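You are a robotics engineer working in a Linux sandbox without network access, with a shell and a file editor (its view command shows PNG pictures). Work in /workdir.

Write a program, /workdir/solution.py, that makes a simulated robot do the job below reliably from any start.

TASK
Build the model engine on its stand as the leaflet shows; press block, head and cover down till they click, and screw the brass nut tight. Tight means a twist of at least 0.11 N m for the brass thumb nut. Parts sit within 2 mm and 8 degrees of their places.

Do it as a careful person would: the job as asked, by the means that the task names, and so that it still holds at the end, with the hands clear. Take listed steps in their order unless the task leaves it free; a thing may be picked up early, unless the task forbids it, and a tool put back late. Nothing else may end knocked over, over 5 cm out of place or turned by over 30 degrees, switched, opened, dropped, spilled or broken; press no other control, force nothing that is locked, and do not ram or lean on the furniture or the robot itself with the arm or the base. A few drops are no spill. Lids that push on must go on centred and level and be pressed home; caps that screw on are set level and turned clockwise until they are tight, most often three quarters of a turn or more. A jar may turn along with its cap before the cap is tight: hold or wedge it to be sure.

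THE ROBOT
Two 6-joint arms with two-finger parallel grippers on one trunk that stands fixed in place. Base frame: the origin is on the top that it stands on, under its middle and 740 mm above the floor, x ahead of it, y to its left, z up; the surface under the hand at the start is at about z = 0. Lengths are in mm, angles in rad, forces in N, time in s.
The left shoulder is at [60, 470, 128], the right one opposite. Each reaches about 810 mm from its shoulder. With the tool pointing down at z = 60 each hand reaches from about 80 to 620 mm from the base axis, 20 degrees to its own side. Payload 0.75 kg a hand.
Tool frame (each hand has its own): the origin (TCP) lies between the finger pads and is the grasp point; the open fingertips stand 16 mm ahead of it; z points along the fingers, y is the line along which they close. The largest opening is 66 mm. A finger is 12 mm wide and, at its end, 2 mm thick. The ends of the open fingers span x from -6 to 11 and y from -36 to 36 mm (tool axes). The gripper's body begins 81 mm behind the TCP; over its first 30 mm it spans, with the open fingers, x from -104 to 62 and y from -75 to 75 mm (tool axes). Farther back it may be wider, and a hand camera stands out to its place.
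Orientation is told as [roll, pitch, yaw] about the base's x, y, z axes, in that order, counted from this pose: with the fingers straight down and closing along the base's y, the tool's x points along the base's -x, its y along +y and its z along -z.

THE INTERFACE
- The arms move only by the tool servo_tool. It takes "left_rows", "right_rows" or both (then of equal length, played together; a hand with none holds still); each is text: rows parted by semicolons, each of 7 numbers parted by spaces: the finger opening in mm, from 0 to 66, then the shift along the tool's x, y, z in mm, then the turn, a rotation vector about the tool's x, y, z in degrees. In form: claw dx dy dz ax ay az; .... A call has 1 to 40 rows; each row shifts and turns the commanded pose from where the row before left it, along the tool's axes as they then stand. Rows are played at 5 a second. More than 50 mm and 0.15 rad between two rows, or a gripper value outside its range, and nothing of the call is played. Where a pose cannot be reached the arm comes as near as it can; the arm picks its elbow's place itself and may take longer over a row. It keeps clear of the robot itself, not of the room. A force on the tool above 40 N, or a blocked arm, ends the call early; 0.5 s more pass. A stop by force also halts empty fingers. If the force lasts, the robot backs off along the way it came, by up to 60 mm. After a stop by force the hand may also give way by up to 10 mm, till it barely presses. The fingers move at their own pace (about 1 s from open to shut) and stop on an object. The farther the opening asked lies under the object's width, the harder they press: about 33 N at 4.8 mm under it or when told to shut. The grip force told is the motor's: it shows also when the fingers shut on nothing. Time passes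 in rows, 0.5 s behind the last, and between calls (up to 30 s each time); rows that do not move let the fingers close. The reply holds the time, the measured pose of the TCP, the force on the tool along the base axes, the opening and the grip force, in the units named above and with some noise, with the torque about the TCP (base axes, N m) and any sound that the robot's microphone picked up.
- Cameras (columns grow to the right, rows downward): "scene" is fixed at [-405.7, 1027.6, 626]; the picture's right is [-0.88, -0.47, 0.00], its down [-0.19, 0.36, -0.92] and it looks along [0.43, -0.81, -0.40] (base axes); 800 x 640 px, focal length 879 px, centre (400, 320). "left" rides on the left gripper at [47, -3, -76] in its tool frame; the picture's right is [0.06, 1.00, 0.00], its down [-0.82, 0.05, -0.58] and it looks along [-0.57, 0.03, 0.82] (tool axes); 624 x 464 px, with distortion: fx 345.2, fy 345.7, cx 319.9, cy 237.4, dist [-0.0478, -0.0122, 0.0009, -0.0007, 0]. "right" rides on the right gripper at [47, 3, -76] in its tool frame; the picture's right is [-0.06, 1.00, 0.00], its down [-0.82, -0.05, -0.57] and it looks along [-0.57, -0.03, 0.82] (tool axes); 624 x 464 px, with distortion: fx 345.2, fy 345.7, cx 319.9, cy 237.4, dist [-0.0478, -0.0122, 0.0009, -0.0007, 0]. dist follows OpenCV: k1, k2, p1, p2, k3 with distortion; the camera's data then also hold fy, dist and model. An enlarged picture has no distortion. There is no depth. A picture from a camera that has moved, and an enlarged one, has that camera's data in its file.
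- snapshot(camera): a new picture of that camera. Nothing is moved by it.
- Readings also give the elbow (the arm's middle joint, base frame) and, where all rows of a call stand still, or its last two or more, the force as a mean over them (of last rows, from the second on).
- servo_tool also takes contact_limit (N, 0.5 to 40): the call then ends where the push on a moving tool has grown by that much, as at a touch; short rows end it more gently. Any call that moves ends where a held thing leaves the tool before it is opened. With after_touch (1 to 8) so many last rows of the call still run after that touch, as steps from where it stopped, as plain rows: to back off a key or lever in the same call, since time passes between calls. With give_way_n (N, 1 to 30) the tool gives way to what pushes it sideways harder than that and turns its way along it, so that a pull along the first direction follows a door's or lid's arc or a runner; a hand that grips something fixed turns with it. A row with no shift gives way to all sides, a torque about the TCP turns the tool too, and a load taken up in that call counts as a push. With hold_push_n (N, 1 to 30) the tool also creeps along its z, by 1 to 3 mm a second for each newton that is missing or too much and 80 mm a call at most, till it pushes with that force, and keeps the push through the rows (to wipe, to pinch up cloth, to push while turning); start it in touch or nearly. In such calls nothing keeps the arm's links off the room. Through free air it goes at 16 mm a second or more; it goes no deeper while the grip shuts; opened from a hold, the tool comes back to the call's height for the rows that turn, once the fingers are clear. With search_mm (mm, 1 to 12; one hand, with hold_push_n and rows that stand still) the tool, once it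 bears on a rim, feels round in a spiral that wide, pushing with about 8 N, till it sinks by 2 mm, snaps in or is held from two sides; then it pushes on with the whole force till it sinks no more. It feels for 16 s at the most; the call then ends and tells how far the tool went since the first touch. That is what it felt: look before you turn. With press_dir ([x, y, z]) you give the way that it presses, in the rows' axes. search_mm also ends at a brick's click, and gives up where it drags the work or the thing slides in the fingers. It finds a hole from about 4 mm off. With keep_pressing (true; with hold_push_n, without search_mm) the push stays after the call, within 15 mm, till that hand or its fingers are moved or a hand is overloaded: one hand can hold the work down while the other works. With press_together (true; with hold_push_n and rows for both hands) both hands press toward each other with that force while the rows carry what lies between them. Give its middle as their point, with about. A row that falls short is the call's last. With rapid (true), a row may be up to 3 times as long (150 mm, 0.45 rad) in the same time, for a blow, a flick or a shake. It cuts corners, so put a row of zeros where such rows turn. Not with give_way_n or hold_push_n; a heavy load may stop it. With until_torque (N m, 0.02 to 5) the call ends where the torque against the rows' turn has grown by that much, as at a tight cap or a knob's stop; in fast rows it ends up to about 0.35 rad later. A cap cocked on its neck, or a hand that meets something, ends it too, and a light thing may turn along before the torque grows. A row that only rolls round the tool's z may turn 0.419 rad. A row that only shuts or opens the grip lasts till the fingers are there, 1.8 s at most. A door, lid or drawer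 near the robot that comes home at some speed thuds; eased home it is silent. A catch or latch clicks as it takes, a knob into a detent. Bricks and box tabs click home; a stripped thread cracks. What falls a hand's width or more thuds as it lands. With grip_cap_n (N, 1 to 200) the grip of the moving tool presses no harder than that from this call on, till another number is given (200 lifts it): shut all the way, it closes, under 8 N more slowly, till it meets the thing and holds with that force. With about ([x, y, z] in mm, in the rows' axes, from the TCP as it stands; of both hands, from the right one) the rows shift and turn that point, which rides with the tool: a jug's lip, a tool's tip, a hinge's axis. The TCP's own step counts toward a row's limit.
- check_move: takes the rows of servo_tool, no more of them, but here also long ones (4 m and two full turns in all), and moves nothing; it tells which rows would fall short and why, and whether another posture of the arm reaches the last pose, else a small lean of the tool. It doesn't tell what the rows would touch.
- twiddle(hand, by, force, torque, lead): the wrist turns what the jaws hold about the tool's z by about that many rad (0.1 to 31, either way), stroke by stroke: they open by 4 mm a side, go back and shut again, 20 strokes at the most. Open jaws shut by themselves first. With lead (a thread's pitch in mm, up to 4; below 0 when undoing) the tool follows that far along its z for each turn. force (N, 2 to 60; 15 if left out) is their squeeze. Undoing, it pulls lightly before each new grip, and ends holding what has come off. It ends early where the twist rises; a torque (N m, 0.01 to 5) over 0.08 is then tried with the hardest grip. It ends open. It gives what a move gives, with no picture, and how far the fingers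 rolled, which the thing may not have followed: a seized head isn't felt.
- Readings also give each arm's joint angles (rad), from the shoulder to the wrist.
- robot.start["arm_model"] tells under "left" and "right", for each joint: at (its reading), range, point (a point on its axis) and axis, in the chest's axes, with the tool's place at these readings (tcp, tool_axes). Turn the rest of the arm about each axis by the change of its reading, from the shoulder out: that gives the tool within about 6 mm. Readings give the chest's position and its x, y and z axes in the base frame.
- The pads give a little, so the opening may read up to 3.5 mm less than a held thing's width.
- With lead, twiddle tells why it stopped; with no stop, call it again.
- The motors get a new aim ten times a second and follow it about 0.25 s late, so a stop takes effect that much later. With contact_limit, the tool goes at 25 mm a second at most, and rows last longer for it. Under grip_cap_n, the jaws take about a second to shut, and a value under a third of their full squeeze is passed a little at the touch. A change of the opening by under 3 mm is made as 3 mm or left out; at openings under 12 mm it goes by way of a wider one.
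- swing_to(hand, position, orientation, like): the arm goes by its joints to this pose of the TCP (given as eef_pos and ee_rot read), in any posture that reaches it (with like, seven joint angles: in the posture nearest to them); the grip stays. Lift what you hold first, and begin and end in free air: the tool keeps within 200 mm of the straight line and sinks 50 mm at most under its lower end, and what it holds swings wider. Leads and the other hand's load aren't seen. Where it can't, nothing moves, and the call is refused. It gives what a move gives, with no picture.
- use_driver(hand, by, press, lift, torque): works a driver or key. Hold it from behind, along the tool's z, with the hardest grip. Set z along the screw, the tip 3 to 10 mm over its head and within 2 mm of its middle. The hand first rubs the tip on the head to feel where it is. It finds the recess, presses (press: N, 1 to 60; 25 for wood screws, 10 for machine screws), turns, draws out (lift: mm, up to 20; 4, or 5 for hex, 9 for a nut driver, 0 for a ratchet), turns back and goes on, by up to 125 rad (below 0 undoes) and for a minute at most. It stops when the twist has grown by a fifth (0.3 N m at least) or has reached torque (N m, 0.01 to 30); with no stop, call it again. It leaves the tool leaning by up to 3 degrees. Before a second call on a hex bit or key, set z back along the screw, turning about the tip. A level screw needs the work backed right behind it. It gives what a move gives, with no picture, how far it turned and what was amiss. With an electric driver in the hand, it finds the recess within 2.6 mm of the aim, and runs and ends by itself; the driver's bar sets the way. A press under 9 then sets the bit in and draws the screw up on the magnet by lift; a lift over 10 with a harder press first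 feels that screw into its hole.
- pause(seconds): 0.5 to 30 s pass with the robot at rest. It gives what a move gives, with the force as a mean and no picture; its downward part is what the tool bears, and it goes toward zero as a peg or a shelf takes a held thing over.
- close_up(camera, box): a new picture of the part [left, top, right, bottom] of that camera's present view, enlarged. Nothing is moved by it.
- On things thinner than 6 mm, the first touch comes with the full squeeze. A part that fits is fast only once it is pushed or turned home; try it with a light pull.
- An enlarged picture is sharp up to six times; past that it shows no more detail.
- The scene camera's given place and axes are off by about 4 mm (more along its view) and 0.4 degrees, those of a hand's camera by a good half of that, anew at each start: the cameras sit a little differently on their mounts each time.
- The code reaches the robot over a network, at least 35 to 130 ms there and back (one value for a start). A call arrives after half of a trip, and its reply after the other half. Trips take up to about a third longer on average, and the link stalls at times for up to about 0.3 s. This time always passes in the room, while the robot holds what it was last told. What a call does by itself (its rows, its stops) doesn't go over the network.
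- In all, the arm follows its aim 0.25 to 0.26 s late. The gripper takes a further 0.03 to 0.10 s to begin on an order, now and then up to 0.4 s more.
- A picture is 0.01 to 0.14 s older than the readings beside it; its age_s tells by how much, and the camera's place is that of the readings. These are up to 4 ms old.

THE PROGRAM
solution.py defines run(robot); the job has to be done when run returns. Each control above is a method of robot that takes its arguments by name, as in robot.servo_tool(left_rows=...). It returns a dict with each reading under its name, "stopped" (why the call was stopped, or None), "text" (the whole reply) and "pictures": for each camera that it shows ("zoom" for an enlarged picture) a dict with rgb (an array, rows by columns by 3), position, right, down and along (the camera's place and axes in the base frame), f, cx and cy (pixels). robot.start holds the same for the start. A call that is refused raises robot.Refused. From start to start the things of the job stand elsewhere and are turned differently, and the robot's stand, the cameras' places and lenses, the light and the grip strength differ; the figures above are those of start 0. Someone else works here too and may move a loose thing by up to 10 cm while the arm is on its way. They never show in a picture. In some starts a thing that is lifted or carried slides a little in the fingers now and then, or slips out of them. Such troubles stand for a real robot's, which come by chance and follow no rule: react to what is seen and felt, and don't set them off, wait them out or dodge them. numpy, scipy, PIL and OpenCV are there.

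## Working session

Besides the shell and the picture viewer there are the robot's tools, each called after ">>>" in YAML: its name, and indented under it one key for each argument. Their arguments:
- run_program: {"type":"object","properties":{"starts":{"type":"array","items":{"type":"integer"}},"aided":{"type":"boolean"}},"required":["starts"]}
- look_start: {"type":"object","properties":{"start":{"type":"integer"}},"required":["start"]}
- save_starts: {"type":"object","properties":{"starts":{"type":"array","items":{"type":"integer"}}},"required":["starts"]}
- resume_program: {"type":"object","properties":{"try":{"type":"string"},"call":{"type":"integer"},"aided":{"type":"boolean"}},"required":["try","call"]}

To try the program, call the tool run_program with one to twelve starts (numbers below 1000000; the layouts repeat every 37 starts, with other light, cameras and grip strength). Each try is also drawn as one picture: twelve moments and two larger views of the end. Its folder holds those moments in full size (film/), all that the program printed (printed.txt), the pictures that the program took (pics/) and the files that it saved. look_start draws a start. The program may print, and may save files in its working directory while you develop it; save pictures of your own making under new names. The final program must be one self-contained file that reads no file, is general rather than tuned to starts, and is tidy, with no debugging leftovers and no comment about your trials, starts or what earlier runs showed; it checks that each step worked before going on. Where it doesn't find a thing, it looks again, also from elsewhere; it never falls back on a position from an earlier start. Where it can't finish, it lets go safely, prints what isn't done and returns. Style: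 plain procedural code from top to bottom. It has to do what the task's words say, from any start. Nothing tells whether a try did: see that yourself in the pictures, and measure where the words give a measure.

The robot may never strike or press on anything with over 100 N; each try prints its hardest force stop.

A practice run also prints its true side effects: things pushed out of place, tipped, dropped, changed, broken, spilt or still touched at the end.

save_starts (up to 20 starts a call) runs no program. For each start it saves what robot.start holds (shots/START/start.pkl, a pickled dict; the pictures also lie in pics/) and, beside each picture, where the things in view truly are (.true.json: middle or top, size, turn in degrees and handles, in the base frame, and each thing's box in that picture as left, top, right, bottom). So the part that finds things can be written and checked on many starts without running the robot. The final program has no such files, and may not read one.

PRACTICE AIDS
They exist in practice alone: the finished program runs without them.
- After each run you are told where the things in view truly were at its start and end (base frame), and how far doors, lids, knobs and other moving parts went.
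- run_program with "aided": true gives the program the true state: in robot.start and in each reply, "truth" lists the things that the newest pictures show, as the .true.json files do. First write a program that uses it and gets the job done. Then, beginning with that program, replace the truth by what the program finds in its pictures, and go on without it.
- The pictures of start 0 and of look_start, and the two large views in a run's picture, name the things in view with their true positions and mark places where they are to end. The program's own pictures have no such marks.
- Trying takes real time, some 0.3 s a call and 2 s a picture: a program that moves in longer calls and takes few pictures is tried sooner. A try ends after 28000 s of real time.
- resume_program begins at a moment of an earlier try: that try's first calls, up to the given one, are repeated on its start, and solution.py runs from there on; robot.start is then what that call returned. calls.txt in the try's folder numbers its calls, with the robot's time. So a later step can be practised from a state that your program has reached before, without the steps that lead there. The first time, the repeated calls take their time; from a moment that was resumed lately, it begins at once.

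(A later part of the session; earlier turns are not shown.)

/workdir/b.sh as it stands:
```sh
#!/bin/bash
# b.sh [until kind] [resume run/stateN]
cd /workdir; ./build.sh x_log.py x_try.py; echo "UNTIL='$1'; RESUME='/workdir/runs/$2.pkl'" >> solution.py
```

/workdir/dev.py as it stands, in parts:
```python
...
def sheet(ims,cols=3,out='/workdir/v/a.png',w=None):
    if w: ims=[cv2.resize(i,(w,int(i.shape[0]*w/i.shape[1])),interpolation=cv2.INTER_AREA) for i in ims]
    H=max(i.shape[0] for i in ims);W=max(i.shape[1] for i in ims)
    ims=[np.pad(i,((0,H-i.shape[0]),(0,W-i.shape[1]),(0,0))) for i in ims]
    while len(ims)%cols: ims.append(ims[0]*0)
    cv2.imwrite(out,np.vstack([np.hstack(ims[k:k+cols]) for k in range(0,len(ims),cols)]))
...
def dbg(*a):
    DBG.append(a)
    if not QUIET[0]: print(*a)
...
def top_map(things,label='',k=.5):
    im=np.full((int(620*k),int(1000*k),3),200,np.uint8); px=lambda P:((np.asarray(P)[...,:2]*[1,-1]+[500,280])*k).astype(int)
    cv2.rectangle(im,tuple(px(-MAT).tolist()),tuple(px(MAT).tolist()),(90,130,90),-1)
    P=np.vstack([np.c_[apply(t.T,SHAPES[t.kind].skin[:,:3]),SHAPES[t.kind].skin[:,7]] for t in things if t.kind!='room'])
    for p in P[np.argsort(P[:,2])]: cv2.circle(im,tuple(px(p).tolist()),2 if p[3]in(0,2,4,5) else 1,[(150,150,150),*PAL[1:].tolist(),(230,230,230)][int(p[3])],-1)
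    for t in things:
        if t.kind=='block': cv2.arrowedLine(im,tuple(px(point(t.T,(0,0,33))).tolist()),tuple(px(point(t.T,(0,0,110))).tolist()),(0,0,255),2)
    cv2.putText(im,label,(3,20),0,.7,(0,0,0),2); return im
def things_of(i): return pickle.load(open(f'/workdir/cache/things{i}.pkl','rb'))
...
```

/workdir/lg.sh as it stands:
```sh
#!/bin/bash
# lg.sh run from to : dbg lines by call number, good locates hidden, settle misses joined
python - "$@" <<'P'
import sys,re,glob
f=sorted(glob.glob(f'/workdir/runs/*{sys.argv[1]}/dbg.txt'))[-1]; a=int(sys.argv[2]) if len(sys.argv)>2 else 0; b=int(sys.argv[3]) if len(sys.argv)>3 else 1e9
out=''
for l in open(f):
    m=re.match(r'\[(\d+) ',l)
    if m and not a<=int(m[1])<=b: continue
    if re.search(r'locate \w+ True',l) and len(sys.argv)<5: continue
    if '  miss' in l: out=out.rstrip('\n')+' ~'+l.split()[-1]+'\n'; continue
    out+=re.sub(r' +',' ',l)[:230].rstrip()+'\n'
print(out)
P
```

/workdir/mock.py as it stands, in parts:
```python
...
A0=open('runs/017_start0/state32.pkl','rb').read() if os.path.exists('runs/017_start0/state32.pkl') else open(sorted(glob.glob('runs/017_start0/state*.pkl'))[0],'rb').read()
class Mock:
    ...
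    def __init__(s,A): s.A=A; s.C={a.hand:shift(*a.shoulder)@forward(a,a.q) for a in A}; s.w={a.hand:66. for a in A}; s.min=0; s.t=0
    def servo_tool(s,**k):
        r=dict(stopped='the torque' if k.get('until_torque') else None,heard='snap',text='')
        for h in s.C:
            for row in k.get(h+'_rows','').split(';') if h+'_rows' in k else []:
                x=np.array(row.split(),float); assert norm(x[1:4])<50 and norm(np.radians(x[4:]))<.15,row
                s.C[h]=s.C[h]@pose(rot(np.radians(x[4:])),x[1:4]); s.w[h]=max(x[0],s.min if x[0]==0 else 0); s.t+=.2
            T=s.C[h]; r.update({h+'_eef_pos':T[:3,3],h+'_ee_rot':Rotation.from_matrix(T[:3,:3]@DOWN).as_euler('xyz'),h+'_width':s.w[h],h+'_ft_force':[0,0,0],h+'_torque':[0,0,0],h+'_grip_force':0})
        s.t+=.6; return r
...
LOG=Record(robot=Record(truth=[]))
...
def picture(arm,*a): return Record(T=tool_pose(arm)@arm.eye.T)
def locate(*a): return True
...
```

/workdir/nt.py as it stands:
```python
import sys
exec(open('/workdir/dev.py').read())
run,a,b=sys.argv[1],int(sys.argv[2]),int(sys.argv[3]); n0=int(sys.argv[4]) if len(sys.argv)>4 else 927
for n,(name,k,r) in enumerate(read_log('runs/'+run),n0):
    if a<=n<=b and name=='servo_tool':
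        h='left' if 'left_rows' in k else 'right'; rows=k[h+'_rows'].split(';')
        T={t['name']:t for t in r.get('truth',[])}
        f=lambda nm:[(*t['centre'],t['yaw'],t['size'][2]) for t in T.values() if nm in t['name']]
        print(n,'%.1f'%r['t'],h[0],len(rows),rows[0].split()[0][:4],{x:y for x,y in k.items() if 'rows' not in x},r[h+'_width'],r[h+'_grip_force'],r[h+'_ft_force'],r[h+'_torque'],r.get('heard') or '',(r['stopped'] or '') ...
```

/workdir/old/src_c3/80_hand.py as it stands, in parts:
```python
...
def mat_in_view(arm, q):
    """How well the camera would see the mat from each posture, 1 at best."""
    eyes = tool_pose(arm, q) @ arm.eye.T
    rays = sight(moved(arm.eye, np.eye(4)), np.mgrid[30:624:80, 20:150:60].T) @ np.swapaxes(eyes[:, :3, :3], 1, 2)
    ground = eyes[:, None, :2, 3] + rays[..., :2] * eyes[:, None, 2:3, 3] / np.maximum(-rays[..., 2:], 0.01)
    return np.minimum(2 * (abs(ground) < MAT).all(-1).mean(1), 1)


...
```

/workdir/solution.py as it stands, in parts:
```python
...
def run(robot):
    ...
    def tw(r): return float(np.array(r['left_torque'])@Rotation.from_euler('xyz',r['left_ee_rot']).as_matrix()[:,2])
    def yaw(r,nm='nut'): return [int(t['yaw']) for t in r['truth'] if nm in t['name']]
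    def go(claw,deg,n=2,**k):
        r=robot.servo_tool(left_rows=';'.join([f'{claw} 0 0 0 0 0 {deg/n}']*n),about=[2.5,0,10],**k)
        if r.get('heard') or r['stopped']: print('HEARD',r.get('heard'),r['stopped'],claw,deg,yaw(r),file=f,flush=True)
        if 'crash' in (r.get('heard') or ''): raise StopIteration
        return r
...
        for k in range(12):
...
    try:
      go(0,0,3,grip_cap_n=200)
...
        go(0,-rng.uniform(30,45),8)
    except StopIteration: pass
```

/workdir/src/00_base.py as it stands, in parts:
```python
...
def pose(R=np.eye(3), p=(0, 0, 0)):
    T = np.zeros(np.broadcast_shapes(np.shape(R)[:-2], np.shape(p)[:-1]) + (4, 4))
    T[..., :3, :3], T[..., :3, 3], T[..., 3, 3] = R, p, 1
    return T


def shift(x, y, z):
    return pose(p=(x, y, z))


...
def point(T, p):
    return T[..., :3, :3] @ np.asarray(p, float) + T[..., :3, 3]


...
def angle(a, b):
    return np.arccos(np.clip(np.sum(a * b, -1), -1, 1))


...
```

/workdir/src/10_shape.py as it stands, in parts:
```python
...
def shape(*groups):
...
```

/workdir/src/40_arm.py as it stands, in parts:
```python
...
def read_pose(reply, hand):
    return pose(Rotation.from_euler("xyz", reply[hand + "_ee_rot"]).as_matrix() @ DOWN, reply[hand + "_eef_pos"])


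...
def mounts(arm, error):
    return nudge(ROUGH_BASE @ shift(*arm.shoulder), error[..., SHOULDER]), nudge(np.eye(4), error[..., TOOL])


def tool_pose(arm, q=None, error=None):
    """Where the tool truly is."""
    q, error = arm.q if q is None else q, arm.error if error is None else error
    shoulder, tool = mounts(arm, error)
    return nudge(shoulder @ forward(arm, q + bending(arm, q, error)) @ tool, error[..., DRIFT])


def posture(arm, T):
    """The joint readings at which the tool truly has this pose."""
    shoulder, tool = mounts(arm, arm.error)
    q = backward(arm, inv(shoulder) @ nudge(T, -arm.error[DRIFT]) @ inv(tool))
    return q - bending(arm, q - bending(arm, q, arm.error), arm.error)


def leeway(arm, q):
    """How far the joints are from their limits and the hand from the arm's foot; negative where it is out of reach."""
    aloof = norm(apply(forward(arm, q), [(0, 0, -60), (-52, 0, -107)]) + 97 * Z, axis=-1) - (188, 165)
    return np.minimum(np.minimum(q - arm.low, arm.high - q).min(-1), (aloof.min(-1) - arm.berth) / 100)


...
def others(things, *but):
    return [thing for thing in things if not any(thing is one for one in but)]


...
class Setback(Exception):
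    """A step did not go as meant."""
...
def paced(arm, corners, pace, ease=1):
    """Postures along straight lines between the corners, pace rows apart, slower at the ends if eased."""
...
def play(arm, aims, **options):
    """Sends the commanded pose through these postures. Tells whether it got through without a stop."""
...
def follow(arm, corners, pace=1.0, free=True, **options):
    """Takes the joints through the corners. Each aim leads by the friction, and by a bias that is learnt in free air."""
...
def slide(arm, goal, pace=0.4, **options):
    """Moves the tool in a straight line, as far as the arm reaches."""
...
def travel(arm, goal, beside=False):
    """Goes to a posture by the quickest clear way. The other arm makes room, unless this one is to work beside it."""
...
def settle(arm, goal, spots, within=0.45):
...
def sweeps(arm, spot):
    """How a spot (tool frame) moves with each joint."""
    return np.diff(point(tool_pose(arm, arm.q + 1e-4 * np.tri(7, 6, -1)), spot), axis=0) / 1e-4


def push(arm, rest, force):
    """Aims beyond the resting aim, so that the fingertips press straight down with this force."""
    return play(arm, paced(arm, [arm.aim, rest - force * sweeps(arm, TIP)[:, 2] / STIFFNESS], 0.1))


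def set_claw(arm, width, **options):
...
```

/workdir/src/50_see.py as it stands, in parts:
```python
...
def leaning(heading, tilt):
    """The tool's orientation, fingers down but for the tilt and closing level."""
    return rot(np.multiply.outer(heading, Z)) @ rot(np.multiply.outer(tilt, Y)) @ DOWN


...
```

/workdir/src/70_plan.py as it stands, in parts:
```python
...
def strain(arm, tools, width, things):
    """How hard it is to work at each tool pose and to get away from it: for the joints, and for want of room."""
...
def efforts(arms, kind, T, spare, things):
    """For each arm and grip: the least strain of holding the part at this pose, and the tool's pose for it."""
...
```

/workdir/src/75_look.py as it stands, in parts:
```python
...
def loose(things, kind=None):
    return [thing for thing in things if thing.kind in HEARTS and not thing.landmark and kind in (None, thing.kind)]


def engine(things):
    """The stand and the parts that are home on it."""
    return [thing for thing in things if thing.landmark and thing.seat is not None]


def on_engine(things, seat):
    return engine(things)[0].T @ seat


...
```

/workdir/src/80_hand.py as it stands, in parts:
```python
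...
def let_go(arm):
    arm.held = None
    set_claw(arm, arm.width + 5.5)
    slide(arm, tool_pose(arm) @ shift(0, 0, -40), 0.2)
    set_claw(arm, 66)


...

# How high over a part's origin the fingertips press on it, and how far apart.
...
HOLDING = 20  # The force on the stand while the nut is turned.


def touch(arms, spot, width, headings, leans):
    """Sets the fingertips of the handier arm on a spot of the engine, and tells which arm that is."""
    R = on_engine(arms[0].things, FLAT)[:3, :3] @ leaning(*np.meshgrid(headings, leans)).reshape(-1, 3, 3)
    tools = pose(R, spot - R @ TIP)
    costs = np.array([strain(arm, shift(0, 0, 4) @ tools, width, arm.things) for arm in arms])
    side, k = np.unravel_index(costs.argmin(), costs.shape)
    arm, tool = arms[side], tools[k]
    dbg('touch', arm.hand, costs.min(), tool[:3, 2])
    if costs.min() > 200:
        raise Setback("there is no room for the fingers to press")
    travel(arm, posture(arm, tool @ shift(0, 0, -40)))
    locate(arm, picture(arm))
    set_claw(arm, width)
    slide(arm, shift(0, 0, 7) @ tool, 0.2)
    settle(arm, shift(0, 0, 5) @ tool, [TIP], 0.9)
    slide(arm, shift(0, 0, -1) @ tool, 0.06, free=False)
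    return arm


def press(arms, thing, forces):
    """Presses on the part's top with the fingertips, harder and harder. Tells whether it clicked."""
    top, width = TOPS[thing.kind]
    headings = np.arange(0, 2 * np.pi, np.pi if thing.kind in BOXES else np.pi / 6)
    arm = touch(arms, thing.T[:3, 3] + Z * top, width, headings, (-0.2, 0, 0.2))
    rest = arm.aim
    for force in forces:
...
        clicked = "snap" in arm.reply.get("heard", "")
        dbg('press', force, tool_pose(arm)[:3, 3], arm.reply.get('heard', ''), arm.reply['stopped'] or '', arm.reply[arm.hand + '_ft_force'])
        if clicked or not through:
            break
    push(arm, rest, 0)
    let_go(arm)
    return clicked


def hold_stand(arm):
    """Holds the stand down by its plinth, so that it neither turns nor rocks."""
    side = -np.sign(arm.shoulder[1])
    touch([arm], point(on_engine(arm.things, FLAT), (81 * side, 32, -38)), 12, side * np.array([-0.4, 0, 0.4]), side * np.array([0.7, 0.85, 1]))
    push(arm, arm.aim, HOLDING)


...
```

```bash
cd /workdir; cat runs/$(ls runs | tail -1)/dbg.txt | tr -d '(),'
```

```text
0 q 0.35 -55:0.06 -66:0.07 -75:0.09 -84:0.22 0.21 0.14 0.16 [-84] [170 87 -169 -25]
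HEARD crash stopped in row 3 left hand: the held thing left the tool; the commanded pose is now the measured one 0 0 [-82]
```

```bash
cd /workdir
python nt.py 038_start10 1116 1130 1110 | cut -c1-200
python - <<'E'
s=open('/workdir/solution.py').read()
s=s[:s.index('    try:')]+'''    def tighten():
        t=.04; out=[]
        for k in range(12):
            r=go(0,np.degrees((.27-t)/1.1),3); t=tw(r); out.append('%d:%.2f'%(yaw(r)[0],t))
            if t>.21: break
        return out[-3:]+['%.2f'%tw(go(0,0)) for _ in range(2)]
    try:
      go(0,0,3,grip_cap_n=200)
      for c in range(8):
        for k in range(6 if c==0 else 1):
            print(' ',*tighten(),file=f,flush=True)
            if c==0 and k<5: go(0,-rng.uniform(30,45),8)
        go(35,0,3); r=robot.pause(seconds=20 if c==0 else 3); q=r['left_joint angles'][6]
        print(c,'released q %.2f'%q,yaw(r),yaw(r,'boot'),file=f,flush=True)
        go(35,30*round(np.degrees(q-rng.uniform(-.7,.3))/30)+.01,12)
        for cap in 4,8,12,17,23,200:
            r=go(0,0,2,grip_cap_n=cap); print(' %d:%.0f'%(cap,r['left_grip_force']),end='',file=f)
        r=go(0,2); print(' re %d:%.2f'%(yaw(r)[0],tw(r)),file=f)
        go(0,-rng.uniform(30,45),8)
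    except StopIteration: pass
'''
open('/workdir/solution.py','w').write(s)
E
```

```text
Traceback (most recent call last):
  File "/workdir/nt.py", line 4, in <module>
    for n,(name,k,r) in enumerate(read_log('runs/'+run),n0):
                        ~~~~~~~~~^^^^^^^^^^^^^^^^^^^^^^^^^^
  File "<string>", line 30, in read_log
FileNotFoundError: [Errno 2] No such file or directory: 'runs/038_start10/log.pkl'
```

>>> resume_program:
  try: "036_start10"
  call: 1110
  aided: true

```text
start 10: the program ran to its end; ended at 1739 s after 14 calls; force stops 0; side effects: motor filter broken; motor stand is still touched; motor nut is still touched; picture: runs/039_start10/film.png
truly, at the start (base frame, mm): crankshaft middle [285.0, 223.0, 34.0], turned -90.0 degrees; piston middle [212.0, 327.0, 23.0], turned -114.0 degrees; piston middle [212.0, 242.0, 36.0], turned -90.0 degrees; piston middle [162.0, 119.0, 23.0], turned -4.0 degrees; piston middle [455.0, 246.0, 22.0], turned -141.0 degrees; camshaft middle [258.0, -208.0, 25.0], turned -90.0 degrees; camshaft middle [308.0, -208.0, 25.0], turned -90.0 degrees; spark plug boot middle [353.0, -188.0, 23.0], turned -142.0 degrees; spark plug boot middle [474.0, -298.0, 13.0], turned 30.0 degrees; spark plug boot middle [225.0, -202.0, 23.0], turned -122.0 degrees; spark plug boot middle [212.0, -312.0, 23.0], turned 96.0 degrees; air cleaner middle [382.0, -275.0, 17.0], turned 169.0 degrees; cylinder block middle [390.0, 223.0, 48.0], turned -90.0 degrees; cylinder head middle [411.0, 45.0, 39.0], turned -90.0 degrees; cam cover middle [420.0, -135.0, 24.0], turned -90.0 degrees; brass thumb nut middle [355.0, -68.0, 17.0], turned 9.0 degrees
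truly, at the end (base frame, mm): crankshaft middle [252.0, -4.0, 68.0], turned -89.0 degrees; camshaft middle [237.0, -12.0, 167.0], turned -89.0 degrees; camshaft middle [266.0, -11.0, 167.0], turned -89.0 degrees; spark plug boot middle [251.0, 38.0, 189.0], turned 170.0 degrees; spark plug boot middle [252.0, -46.0, 189.0], turned 87.0 degrees; spark plug boot middle [252.0, -18.0, 189.0], turned -169.0 degrees; spark plug boot middle [252.0, 10.0, 189.0], turned -25.0 degrees; air cleaner middle [-9055.0, 13046.0, -60733.0], turned -88.0 degrees; cylinder block middle [252.0, -4.0, 106.0], turned -89.0 degrees; cylinder head middle [274.0, -4.0, 163.0], turned -89.0 degrees; cam cover middle [252.0, -4.0, 172.0], turned -89.0 degrees; brass thumb nut middle [310.0, -3.0, 186.0], turned -79.0 degrees; engine stand middle [267.0, -4.0, 76.0], turned -89.0 degrees; engine project board middle [321.0, 3.0, 20.0], turned -90.0 degrees; engine leaflet middle [588.0, -12.0, 133.0], turned -90.0 degrees
```

```bash
cd /workdir; cat runs/$(ls runs | tail -1)/dbg.txt | tr -d '(),'
```

```text
  -77:0.15 -83:0.17 -88:0.24 0.23 0.19
  -60:0.04 -101:0.29 0.25 0.27
HEARD crash None 0 -34.04680070645806 [-79]
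```

```bash
cd /workdir
cat > x_nut.py <<'E'
import numpy as np
from scipy.spatial.transform import Rotation
def run(robot):
    f=open('dbg.txt','w'); rng=np.random.default_rng()
    def tw(r): return float(np.array(r['left_torque'])@Rotation.from_euler('xyz',r['left_ee_rot']).as_matrix()[:,2])
    def yaw(r,nm='nut'): return [int(t['yaw']) for t in r['truth'] if nm in t['name']]
    def go(claw,deg,n=2,**k):
        r=robot.servo_tool(left_rows=';'.join([f'{claw} 0 0 0 0 0 {deg/n}']*n),about=[2.5,0,10],**k)
        if r.get('heard') or r['stopped']: print('HEARD',r['t'],r.get('heard'),r['stopped'],claw,deg,k,yaw(r),file=f,flush=True)
        if 'crash' in (r.get('heard') or ''): raise StopIteration
        return r
    def tighten():
        t=.04
        for k in range(12):
            r=go(0,np.degrees((.26-t)/1.1),3); t=tw(r); print('%d:%.2f'%(yaw(r)[0],t),end=' ',file=f)
            if t>.19: break
        print('t',r['t'],r['left_grip_force'],file=f,flush=True)
    try:
      if not HOLD: r=robot.servo_tool(right_rows=';'.join(['12 0 0 -3 0 0 0']*20)); print(r['right_ft_force'],yaw(r,'boot'),file=f)
      go(0,0,3,grip_cap_n=GRIP)
      for c in range(5):
        for k in range(8 if c==0 else 1):
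            tighten()
            if c==0 and k<7: go(0,-rng.uniform(30,40),8)
        go(35,0,3); r=robot.pause(seconds=20 if c==0 else 3); q=r['left_joint angles'][6]
        print(c,'released q %.2f'%q,yaw(r),yaw(r,'boot'),file=f,flush=True)
        go(35,30*round(np.degrees(q-rng.uniform(-.7,.3))/30)+.01,12)
        for cap in 4,8,12,17,GRIP: r=go(0,0,2,grip_cap_n=cap)
        r=go(0,2); print(' re %d:%.2f'%(yaw(r)[0],tw(r)),file=f)
        go(0,-rng.uniform(30,40),8)
    except StopIteration: pass
E
(cat x_nut.py; echo "HOLD=0; GRIP=200") > solution.py
```

```text
(no output)
```

>>> resume_program:
  try: "036_start10"
  call: 1110
  aided: true

```text
start 10: the program ran to its end; ended at 1903 s after 109 calls; force stops 0; side effects: motor nut is still touched; picture: runs/040_start10/film.png
truly, at the start (base frame, mm): crankshaft middle [285.0, 223.0, 34.0], turned -90.0 degrees; piston middle [212.0, 327.0, 23.0], turned -114.0 degrees; piston middle [212.0, 242.0, 36.0], turned -90.0 degrees; piston middle [162.0, 119.0, 23.0], turned -4.0 degrees; piston middle [455.0, 246.0, 22.0], turned -141.0 degrees; camshaft middle [258.0, -208.0, 25.0], turned -90.0 degrees; camshaft middle [308.0, -208.0, 25.0], turned -90.0 degrees; spark plug boot middle [353.0, -188.0, 23.0], turned -142.0 degrees; spark plug boot middle [474.0, -298.0, 13.0], turned 30.0 degrees; spark plug boot middle [225.0, -202.0, 23.0], turned -122.0 degrees; spark plug boot middle [212.0, -312.0, 23.0], turned 96.0 degrees; air cleaner middle [382.0, -275.0, 17.0], turned 169.0 degrees; cylinder block middle [390.0, 223.0, 48.0], turned -90.0 degrees; cylinder head middle [411.0, 45.0, 39.0], turned -90.0 degrees; cam cover middle [420.0, -135.0, 24.0], turned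 -90.0 degrees; brass thumb nut middle [355.0, -68.0, 17.0], turned 9.0 degrees
truly, at the end (base frame, mm): crankshaft middle [252.0, -2.0, 68.0], turned -89.0 degrees; camshaft middle [238.0, -10.0, 167.0], turned -89.0 degrees; camshaft middle [266.0, -9.0, 167.0], turned -89.0 degrees; spark plug boot middle [251.0, 40.0, 189.0], turned 170.0 degrees; spark plug boot middle [253.0, -44.0, 189.0], turned 88.0 degrees; spark plug boot middle [252.0, -16.0, 189.0], turned 175.0 degrees; spark plug boot middle [252.0, 12.0, 189.0], turned -24.0 degrees; air cleaner middle [309.0, -1.0, 171.0], turned -89.0 degrees; cylinder block middle [252.0, -2.0, 106.0], turned -89.0 degrees; cylinder head middle [275.0, -2.0, 163.0], turned -89.0 degrees; cam cover middle [252.0, -2.0, 172.0], turned -89.0 degrees; brass thumb nut middle [310.0, -1.0, 185.0], turned -53.0 degrees; engine stand middle [267.0, -2.0, 76.0], turned -89.0 degrees; engine project board middle [321.0, 3.0, 20.0], turned -90.0 degrees; engine leaflet middle [588.0, -12.0, 133.0], turned -90.0 degrees
```

```bash
cd /workdir; cat runs/$(ls runs | tail -1)/dbg.txt | tr -d '(),'
```

```text
[3.0 3.8 -6.8] [170 87 -169 -25]
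-55:0.04 -66:0.06 -77:0.16 -81:0.19 -85:0.23 t 1733.0 29.9
-60:0.06 -70:0.11 -77:0.17 -81:0.16 -86:0.26 t 1741.1 29.9
-61:0.07 -71:0.10 -79:0.11 -85:0.24 t 1747.9 29.9
-61:0.06 -71:0.08 -79:0.19 t 1753.5 30.4
-61:0.06 -71:0.09 -79:0.18 -83:0.23 t 1760.3 29.8
-61:0.10 -69:0.09 -78:0.15 -83:0.21 t 1767.1 29.4
-63:0.04 -73:0.12 -80:0.19 -84:0.21 t 1773.9 30.0
-65:0.06 -75:0.13 -81:0.19 -84:0.17 -88:0.22 t 1781.9 29.9
0 released q 0.26 [-88] [170 87 -169 -25]
 re -89:0.24
-70:0.11 -77:0.10 -85:0.23 t 1819.6 31.8
1 released q -0.19 [-85] [170 87 -168 -25]
 re -86:0.20
-60:0.10 -68:0.09 -77:0.18 -80:0.16 -85:0.20 t 1842.6 32.8
2 released q 0.32 [-85] [170 88 175 -25]
 re -86:0.23
-65:0.06 -75:0.17 -80:0.22 t 1863.3 31.6
3 released q -0.62 [-80] [170 88 175 -24]
 re -81:0.17
-61:0.08 -70:0.08 -79:0.18 -82:0.18 -86:0.23 t 1886.2 32.4
4 released q 0.30 [-86] [170 88 175 -24]
 re -86:0.22
```

```bash
cd /workdir
python - <<'E'
s=open('/workdir/x_nut.py').read()
s=s[:s.index('      go(0,0,3,grip_cap_n=GRIP)')]+'''      for c in range(10):
        r=go(0,120,18); a=yaw(r); w=r['left_width']
        go(35,0,3); go(35,-rng.uniform(0,30),6); go(0,0,3,grip_cap_n=3); r=go(0,0,2,grip_cap_n=9); b=yaw(r)
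        r=go(0,-rng.uniform(30,80),12); d=yaw(r)
        for cap in 6,3: go(0,0,2,grip_cap_n=cap)
        r=go(35,0,3); go(35,np.degrees(r['left_joint angles'][6]-1.05),14); r=go(0,0,3,grip_cap_n=3)
        print(c,a,w,b,d,r['left_grip_force'],yaw(r,'boot'),file=f,flush=True)
    except StopIteration: pass
HOLD=0
'''
open('/workdir/solution.py','w').write(s)
E
```

```text
(no output)
```

>>> resume_program:
  try: "036_start10"
  call: 1110
  aided: true

```text
start 10: the program ran to its end; ended at 1944 s after 111 calls; force stops 0; side effects: motor nut is still touched; picture: runs/041_start10/film.png
truly, at the start (base frame, mm): crankshaft middle [285.0, 223.0, 34.0], turned -90.0 degrees; piston middle [212.0, 327.0, 23.0], turned -114.0 degrees; piston middle [212.0, 242.0, 36.0], turned -90.0 degrees; piston middle [162.0, 119.0, 23.0], turned -4.0 degrees; piston middle [455.0, 246.0, 22.0], turned -141.0 degrees; camshaft middle [258.0, -208.0, 25.0], turned -90.0 degrees; camshaft middle [308.0, -208.0, 25.0], turned -90.0 degrees; spark plug boot middle [353.0, -188.0, 23.0], turned -142.0 degrees; spark plug boot middle [474.0, -298.0, 13.0], turned 30.0 degrees; spark plug boot middle [225.0, -202.0, 23.0], turned -122.0 degrees; spark plug boot middle [212.0, -312.0, 23.0], turned 96.0 degrees; air cleaner middle [382.0, -275.0, 17.0], turned 169.0 degrees; cylinder block middle [390.0, 223.0, 48.0], turned -90.0 degrees; cylinder head middle [411.0, 45.0, 39.0], turned -90.0 degrees; cam cover middle [420.0, -135.0, 24.0], turned -90.0 degrees; brass thumb nut middle [355.0, -68.0, 17.0], turned 9.0 degrees
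truly, at the end (base frame, mm): crankshaft middle [254.0, -2.0, 68.0], turned -88.0 degrees; camshaft middle [239.0, -10.0, 167.0], turned -88.0 degrees; camshaft middle [267.0, -10.0, 167.0], turned -88.0 degrees; spark plug boot middle [252.0, 39.0, 189.0], turned 171.0 degrees; spark plug boot middle [254.0, -44.0, 189.0], turned 88.0 degrees; spark plug boot middle [254.0, -16.0, 189.0], turned -168.0 degrees; spark plug boot middle [253.0, 12.0, 189.0], turned -24.0 degrees; air cleaner middle [311.0, -1.0, 171.0], turned -88.0 degrees; cylinder block middle [253.0, -2.0, 106.0], turned -88.0 degrees; cylinder head middle [276.0, -2.0, 163.0], turned -88.0 degrees; cam cover middle [253.0, -2.0, 172.0], turned -88.0 degrees; brass thumb nut middle [311.0, -1.0, 185.0], turned -45.0 degrees; engine stand middle [268.0, -2.0, 76.0], turned -88.0 degrees; engine project board middle [321.0, 3.0, 20.0], turned -90.0 degrees; engine leaflet middle [588.0, -12.0, 133.0], turned -90.0 degrees
```

```bash
cd /workdir; cat runs/$(ls runs | tail -1)/dbg.txt | tr -d '(),'
```

```text
[3.0 3.8 -6.8] [170 87 -169 -25]
0 [-73] 25.7 [-73] [6] 1.9 [170 87 -169 -25]
1 [-72] 25.9 [-72] [8] 4.0 [170 87 -169 -25]
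2 [-72] 25.7 [-72] [-17] 4.2 [170 88 -168 -24]
3 [-71] 25.9 [-71] [-39] 3.8 [170 88 -168 -24]
4 [-71] 25.9 [-71] [-33] 2.2 [170 88 -168 -24]
HEARD 1839.3 None stopped in row 10 left hand: the held thing left the tool; the commanded pose is now the measured one 0 120 {} [-74]
5 [-74] 25.4 [-74] [-34] 2.4 [171 88 -168 -24]
6 [-69] 25.4 [-69] [9] 2.8 [171 88 -168 -24]
7 [-70] 25.9 [-69] [-48] 2.2 [171 88 -168 -24]
8 [-70] 25.7 [-70] [-43] 3.4 [171 88 -168 -24]
9 [-72] 25.9 [-72] [-44] 4.3 [171 88 -168 -24]
```

```bash
cd /workdir
cat > e1.py <<'E'
s=open('src/80_hand.py').read()
s=s[:s.index('# How high over a part')]+'''# How high over a part's origin the fingertips press on it, and how far apart.
TOPS = dict(crank=(13.6, 11), block=(66, 38), piston=(23, 0), head=(24, 40), cam=(3.5, 0), cover=(28.6, 28), boot=(13, 0))


def press(arms, thing, forces):
    """Presses on the part's top with the fingertips, harder and harder. Tells whether it clicked."""
    top, width = TOPS[thing.kind]
    headings = np.arange(0, 2 * np.pi, np.pi if thing.kind in BOXES else np.pi / 6)
    R = on_engine(arms[0].things, FLAT)[:3, :3] @ leaning(*np.meshgrid(headings, (-0.2, 0, 0.2))).reshape(-1, 3, 3)
    tools = pose(R, thing.T[:3, 3] + Z * top - R @ TIP)
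    costs = np.array([strain(arm, shift(0, 0, 4) @ tools, width, arm.things) for arm in arms])
    side, k = np.unravel_index(costs.argmin(), costs.shape)
    arm, tool = arms[side], tools[k]
    dbg('touch', arm.hand, costs.min(), tool[:3, 2])
    if costs.min() > 200:
        raise Setback("there is no room for the fingers to press")
    travel(arm, posture(arm, tool @ shift(0, 0, -40)))
    locate(arm, picture(arm))
    set_claw(arm, width)
    slide(arm, shift(0, 0, 7) @ tool, 0.2)
    settle(arm, shift(0, 0, 5) @ tool, [TIP], 0.9)
    slide(arm, shift(0, 0, -1) @ tool, 0.06, free=False)
    rest = arm.aim
    for force in forces:
        through = push(arm, rest, force)
        clicked = "snap" in arm.reply.get("heard", "")
        dbg('press', force, tool_pose(arm)[:3, 3], arm.reply.get('heard', ''), arm.reply['stopped'] or '', arm.reply[arm.hand + '_ft_force'])
        if clicked or not through:
            break
    push(arm, rest, 0)
    let_go(arm)
    return clicked


def straddle(arms, spot):
    """Brings the open fingers of the handier arm over the nut, nearly upright, and tells which arm that is.

    A straight elbow makes the hand's height unsteady, so a slight lean is worth while to bend it.
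    """
    R = leaning(*np.meshgrid(np.arange(24) * np.pi / 12, np.linspace(-0.16, 0.16, 9))).reshape(-1, 3, 3)
    tools, costs = pose(R, spot + 15 * Z - R @ PAD), []
    for arm in arms:
        q = posture(arm, tools)
        cost = 60 * angle(R[:, :, 2], -Z) ** 2 + 3 / (q[:, 2] - 0.15) + (q[:, 5] / 1.8) ** 8 - mat_in_view(arm, q)
        costs.append(np.where(leeway(arm, q) > 0, cost, np.inf))
    if np.min(costs) == np.inf:
        raise Setback("the nut is out of reach")
    side, k = np.unravel_index(np.argmin(costs), np.shape(costs))
    arm = arms[side]
    dbg('SCREW', arm.hand, np.min(costs), tools[k, :3, 2], posture(arm, tools[k]))
    travel(arm, posture(arm, tools[k]) + (0, -0.1, 0.08, 0, 0.02, 0))
    locate(arm, picture(arm))
    set_claw(arm, 35)
    slide(arm, tools[k], 0.15)
    settle(arm, shift(0, 0, -4) @ tools[k], [PAD], 1.5)
    return arm


def rolled(arm, spot, roll):
    """Postures that lead to this roll with the pads at the spot. The shoulder, which sticks, has no part in it."""
    q = np.c_[np.tile(arm.q[:5], (7, 1)), np.linspace(arm.q[5], roll, 8)[1:]]
    q[:, 2:5] += (spot - point(tool_pose(arm, q), PAD)) @ inv(sweeps(arm, PAD)[2:5])
    return q


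def feel_nut(arm, spot):
    """Moves the spot after the nut, which has centred the shut fingers on itself."""
    if arm.width < 22:
        raise Setback("the fingers have missed the nut")
    tool = tool_pose(arm)
    spot[:2] += 0.7 * tool[:2, 1] * ((point(tool, PAD) - spot)[:2] @ tool[:2, 1])


def grip_nut(arm, spot, roll):
    """Opens the fingers, rolls them back and shuts them on the nut, too lightly to rock the engine."""
    set_claw(arm, 35)
    for _ in range(6):
        follow(arm, rolled(arm, spot, roll), 0.9)
        if norm((point(tool_pose(arm), PAD) - spot) / (1.3, 1.3, 2.5)) < 1:
            break
    set_claw(arm, 0, grip_cap_n=3)
    feel_nut(arm, spot)


def turn_nut(arm, spot, by, **options):
    """Turns the nut clockwise, and gives the twist that the wrist then bears."""
    aims = rolled(arm, spot - Z, arm.q[5] + by) + arm.bias
    aims[:, :2] = arm.aim[:2]
    play(arm, paced(arm, [arm.aim, *aims], 0.9), **options)
    torques = [reply[arm.hand + "_torque"] for reply in (arm.reply, arm.robot.pause(seconds=0.5))]
    dbg('turn %.2f'%by, 'w', arm.width, (point(tool_pose(arm), PAD) - spot).round(1), 'tw %.2f'%(-np.mean(torques, 0) @ read_pose(arm.reply, arm.hand)[:3, 2]), arm.reply.get('heard') or '', (arm.reply['stopped'] or '')[28:42], [(*map(int, t['centre']), int(t['yaw'])) for t in LOG.robot.truth if 'nut' in t['name']], [int(t['yaw']) for t in LOG.robot.truth if 'boot' in t['name']])
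    return -np.mean(torques, 0) @ read_pose(arm.reply, arm.hand)[:3, 2]


def twist_nut(arm, spot, idle):
    """Turns the nut on in small steps with a firm grip. Tells whether the twist has grown well over the idle one."""
    for cap in 8, 16, 200:
        set_claw(arm, 0, grip_cap_n=cap)
    feel_nut(arm, spot)
    start, twist = arm.q[5], 0.0
    for _ in range(12):
        twist = turn_nut(arm, spot, min(TIGHT + 0.07 - twist, 0.2)) - idle
        if twist > TIGHT or arm.q[5] - start > (1.2 if twist > 0.05 else 0.7):
            break
    for cap in 12, 7, 5, 3:
        set_claw(arm, 0, grip_cap_n=cap)
    return twist > TIGHT


def screw(arms, nut):
    """Runs the nut down, stroke by stroke, and twists it once it has met the air cleaner. Tells whether it is tight."""
    spot = point(on_engine(arms[0].things, nut.seat), 5 * Z)
    arm = straddle(arms, spot)
    middle, idle = arm.q[5], []
    for count in range(24):
        grip_nut(arm, spot, middle - 1.05)
        idle.append(turn_nut(arm, spot, 2.1, until_torque=0.05))
        if "torque" in (arm.reply["stopped"] or "") or count > 18:
            grip_nut(arm, spot, middle - 0.3)
            if twist_nut(arm, spot, np.clip(np.median(idle), 0.03, 0.08)):
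                return True
        feel_nut(arm, spot)
    return False


'''
s=s.replace('''boot=(13, 0))
''','''boot=(13, 0))
TIGHT = 0.16  # N m: the twist asked for, and enough over it to make up for the readings' noise.
''')
open('src/80_hand.py','w').write(s)
s=open('mock.py').read()
s=s.replace("h+'_torque':[0,0,0]","h+'_torque':[0,0,.3]").replace("    def servo_tool","    def pause(s,**k): return s.servo_tool()\n    def servo_tool")
open('mock.py','w').write(s)
E
python e1.py; ./b.sh '' 020_start10/state927; echo "TRIES=3" >> solution.py
```

```text
(no output)
```

>>> resume_program:
  try: "020_start10"
  call: 927
  aided: true

```text
start 10: the program ran to its end; ended at 1786 s after 243 calls; force stops 0; side effects: none; picture: runs/042_start10/film.png
truly, at the start (base frame, mm): crankshaft middle [285.0, 223.0, 34.0], turned -90.0 degrees; piston middle [212.0, 327.0, 23.0], turned -114.0 degrees; piston middle [212.0, 242.0, 36.0], turned -90.0 degrees; piston middle [162.0, 119.0, 23.0], turned -4.0 degrees; piston middle [455.0, 246.0, 22.0], turned -141.0 degrees; camshaft middle [258.0, -208.0, 25.0], turned -90.0 degrees; camshaft middle [308.0, -208.0, 25.0], turned -90.0 degrees; spark plug boot middle [353.0, -188.0, 23.0], turned -142.0 degrees; spark plug boot middle [474.0, -298.0, 13.0], turned 30.0 degrees; spark plug boot middle [225.0, -202.0, 23.0], turned -122.0 degrees; spark plug boot middle [212.0, -312.0, 23.0], turned 96.0 degrees; air cleaner middle [382.0, -275.0, 17.0], turned 169.0 degrees; cylinder block middle [390.0, 223.0, 48.0], turned -90.0 degrees; cylinder head middle [411.0, 45.0, 39.0], turned -90.0 degrees; cam cover middle [420.0, -135.0, 24.0], turned -90.0 degrees; brass thumb nut middle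 [355.0, -68.0, 17.0], turned 9.0 degrees
truly, at the end (base frame, mm): crankshaft middle [250.0, 6.0, 68.0], turned -90.0 degrees; camshaft middle [235.0, -2.0, 167.0], turned -90.0 degrees; camshaft middle [264.0, -1.0, 167.0], turned -90.0 degrees; spark plug boot middle [249.0, 48.0, 189.0], turned 169.0 degrees; spark plug boot middle [250.0, -35.0, 189.0], turned 87.0 degrees; spark plug boot middle [249.0, -8.0, 189.0], turned -169.0 degrees; spark plug boot middle [250.0, 21.0, 189.0], turned -25.0 degrees; air cleaner middle [307.0, 6.0, 171.0], turned -89.0 degrees; cylinder block middle [249.0, 6.0, 106.0], turned -90.0 degrees; cylinder head middle [272.0, 6.0, 163.0], turned -90.0 degrees; cam cover middle [249.0, 6.0, 172.0], turned -90.0 degrees; brass thumb nut middle [307.0, 7.0, 185.0], turned -82.0 degrees
```

```bash
cd /workdir; ./lg.sh $(ls runs | tail -1) 970 | cut -c1-200 | sed 's/\[1[67][0-9], 8[0-9], -1[67][0-9], -2[0-9]\]//' | head -90
```

```text
[972 1372] engine 0.69 854 [-0.69 0.18 -3.04]
[972 1372] refit nut 2 0.66 85 [ 0.04 -0.19 -4.81 4.54 19.83 -963.72]
[972 1372] inspect [-0.05 0.05 4.63] tilt 0.009
[972 1372] === STEP tighten
[972 1372] SCREW left 4.222308807079598 [ 0.1 0.06 -0.99] [-1.1 0.54 0.84 -0.01 1.6 -0.02] ~1.96 ~1.87 ~1.19
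[985 1400] turn 2.10 w 25.4 [ 0.6 -0.2 -1.1] tw 0.07 [(306, 5, 189, 167)] 
[993 1420] turn 2.10 w 25.4 [ 0.3 0.3 -1.1] tw 0.06 [(306, 5, 189, 47)] 
[1001 1439] turn 2.10 w 25.4 [ 0.2 -0.2 -0.8] tw 0.05 [(306, 6, 189, -73)] 
[1010 1459] turn 2.10 w 25.4 [ 0.6 -0.4 -0.4] tw 0.07 [(306, 6, 188, 166)] 
[1017 1478] turn 2.10 w 25.4 [ 0.9 -0.4 -0.7] tw 0.03 [(306, 6, 188, 48)] 
[1026 1496] turn 2.10 w 25.4 [-0.2 0. 0.4] tw 0.05 [(306, 6, 188, -74)] 
[1033 1515] turn 2.10 w 25.2 [-0.6 0.2 -0.6] tw 0.05 [(306, 6, 188, 167)] 
[1041 1534] turn 2.10 w 25.4 [-0.4 0.3 -0.5] tw 0.03 [(306, 6, 187, 47)] 
[1048 1550] turn 2.10 w 25.2 [ 1.3 -0.4 0.3] tw 0.02 [(306, 6, 187, -72)] 
[1057 1571] turn 2.10 w 25.4 [ 1.1 -0.1 -0.6] tw 0.02 [(306, 6, 187, 167)] 
[1063 1588] turn 2.10 w 25.2 [ 1.3 -0.8 -1.6] tw 0.03 [(306, 6, 187, 46)] 
[1071 1608] turn 2.10 w 25.2 [ 0.3 0.5 -0. ] tw 0.04 [(307, 7, 186, -73)] 
[1079 1628] turn 2.10 w 25.2 [ 0.3 0.1 -0.7] tw 0.06 [(307, 7, 186, 166)] 
[1087 1648] turn 2.10 w 25.2 [ 0.1 0.1 -0.5] tw 0.05 [(307, 7, 186, 47)] 
[1094 1666] turn 2.10 w 25.2 [ 1.1 -0.6 -3.1] tw 0.04 [(307, 7, 185, -74)] 
[1100 1683] turn 2.10 w 25.2 [ 1.2 -0.4 0.1] tw 0.06 [(307, 7, 185, 166)] 
[1109 1703] turn 2.10 w 25.2 [ 0.2 -0. -0.5] tw 0.04 [(307, 7, 185, 47)] 
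[1115 1720] turn 2.10 w 25.2 [ 1.5 -0.3 -3.7] tw 0.01 ): the torque [(307, 6, 185, -68)] 
[1124 1733] turn 0.20 w 24.5 [0.7 0.6 1.2] tw 0.14 [(307, 7, 185, -75)] 
[1126 1735] turn 0.14 w 24.2 [0.7 0.5 1. ] tw 0.19 [(307, 7, 185, -76)] 
[1128 1737] turn 0.09 w 24.2 [0.7 0.5 0.9] tw 0.16 [(307, 7, 185, -79)] 
[1130 1738] turn 0.11 w 24.2 [0.7 0.5 0.5] tw 0.22 [(307, 6, 185, -82)] 
[1145 1754] engine 0.61 979 [-0.64 0.29 3.64]
[1145 1754] refit nut 2 0.52 66 [-0.68 0.47 0.65 6.49 1.92 0.18]
[1145 1754] inspect [-0.68 0.47 0.65] tilt 0.007
[1145 1754] === STEP boot
[1151 1762] engine 0.57 1072 [-0.71 0.38 4.78]
[1151 1762] refit boot 2 0.64 68 [ 0.07 0.07 0.06 3.78 -4.1 1.32]
[1151 1762] inspect [0.14 0.04 0.06] tilt 0.006
[1151 1762] === STEP boot
[1157 1768] engine 0.61 925 [-0.74 0.41 5.11]
[1157 1768] refit boot 2 0.55 55 [-0.48 0.29 -0.07 5.78 -1.81 1.57]
[1157 1768] inspect [-0.38 0.19 -0.07] tilt 0.006
[1157 1768] === STEP boot
[1163 1775] engine 0.62 863 [-0.8 0.46 5.59]
[1163 1775] refit boot 2 0.55 46 [-0.67 -0.46 -0.7 6.21 6.72 1.54]
[1163 1775] inspect [-0.51 -0.66 -0.7 ] tilt 0.009
[1163 1775] === STEP boot
[1169 1782] engine 0.65 834 [-0.83 0.48 5.13]
[1169 1782] refit boot 2 0.56 47 [-0.41 0.76 -0.41 9.36 1.6 1.9 ]
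[1169 1782] inspect [-0.22 0.51 -0.41] tilt 0.009
[1169 1782] === STEP withdraw
[1170 1786] END cpu 18
```

```bash
cd /workdir; free -g | head -2; df -h . | tail -1; du -sh runs; grep -h "END cpu" runs/020_*/dbg.txt; cat > t4.py <<'E'
exec(open('mock.py').read().split("if __name__")[0])
def setup(things):
    A,_=pickle.loads(A0)
    for a,o in zip(A,A[::-1]):
        a.things,a.other=things,o; a.error*=0; a.bias=DROOP; a.berth=0; a.error[:3]=things[1].T[:3,3]-ROUGH_BASE[:3,3]; a.aim=a.q=np.array([-0.35*np.sign(a.shoulder[1]),-.3,1.75,0,1.55,0])
    return A
if __name__=='__main__':
  things=things_of(5); A=setup(things); c=loose(things,'cleaner')[0]; print(c.T, [mounts(a,a.error)[0][:3,3] for a in A])
  for sp in 6,3.5: print(efforts(A,'cleaner',c.T,sp,others(things,c))[0])
  print(efforts(A,'cleaner',on_engine(things,STEPS[-2][1]),2,others(things,c))[0])
  sheet([top_map(things_of(i),str(i)) for i in (5,11)],2)
E
python t4.py
```

```text
               total        used        free      shared  buff/cache   available
Mem:               3           0           3           0           0           3
/dev/vda        252G  6.8G   75G   9% /
4.6G	runs
[1149 1649] END cpu 252
[1122 1814] END cpu 315
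[[ -0.45  -0.89  -0.01 291.71]
 [ -0.89   0.45   0.01 101.09]
 [ -0.     0.01  -1.     7.27]
 [  0.     0.     0.     1.  ]] [array([-466.12, -205.31,  118.71]), array([ 473.88, -205.31,  118.71])]
[[     inf      inf      inf      inf      inf      inf      inf      inf      inf      inf      inf      inf      inf      inf      inf      inf      inf      inf      inf      inf      inf]
 [1.28e+22      inf      inf      inf      inf      inf      inf      inf      inf      inf      inf      inf      inf      inf      inf      inf      inf      inf      inf      inf 8.58e+07]]
[[     inf      inf      inf      inf      inf      inf      inf      inf      inf      inf      inf      inf      inf      inf      inf      inf      inf      inf      inf      inf      inf]
 [1.28e+22      inf      inf      inf      inf      inf      inf      inf      inf      inf      inf      inf      inf      inf      inf      inf      inf      inf      inf      inf 8.58e+07]]
[[ inf  inf  inf  inf 1.34 1.01 0.72 0.47 0.3  0.22 0.36 0.24 0.3  0.47 0.72 1.01 1.34  inf  inf  inf  inf]
 [ inf  inf  inf  inf 1.34 1.   0.71 0.47 0.3  0.23 0.51 0.25 0.3  0.47 0.71 1.   1.34  inf  inf  inf  inf]]
```

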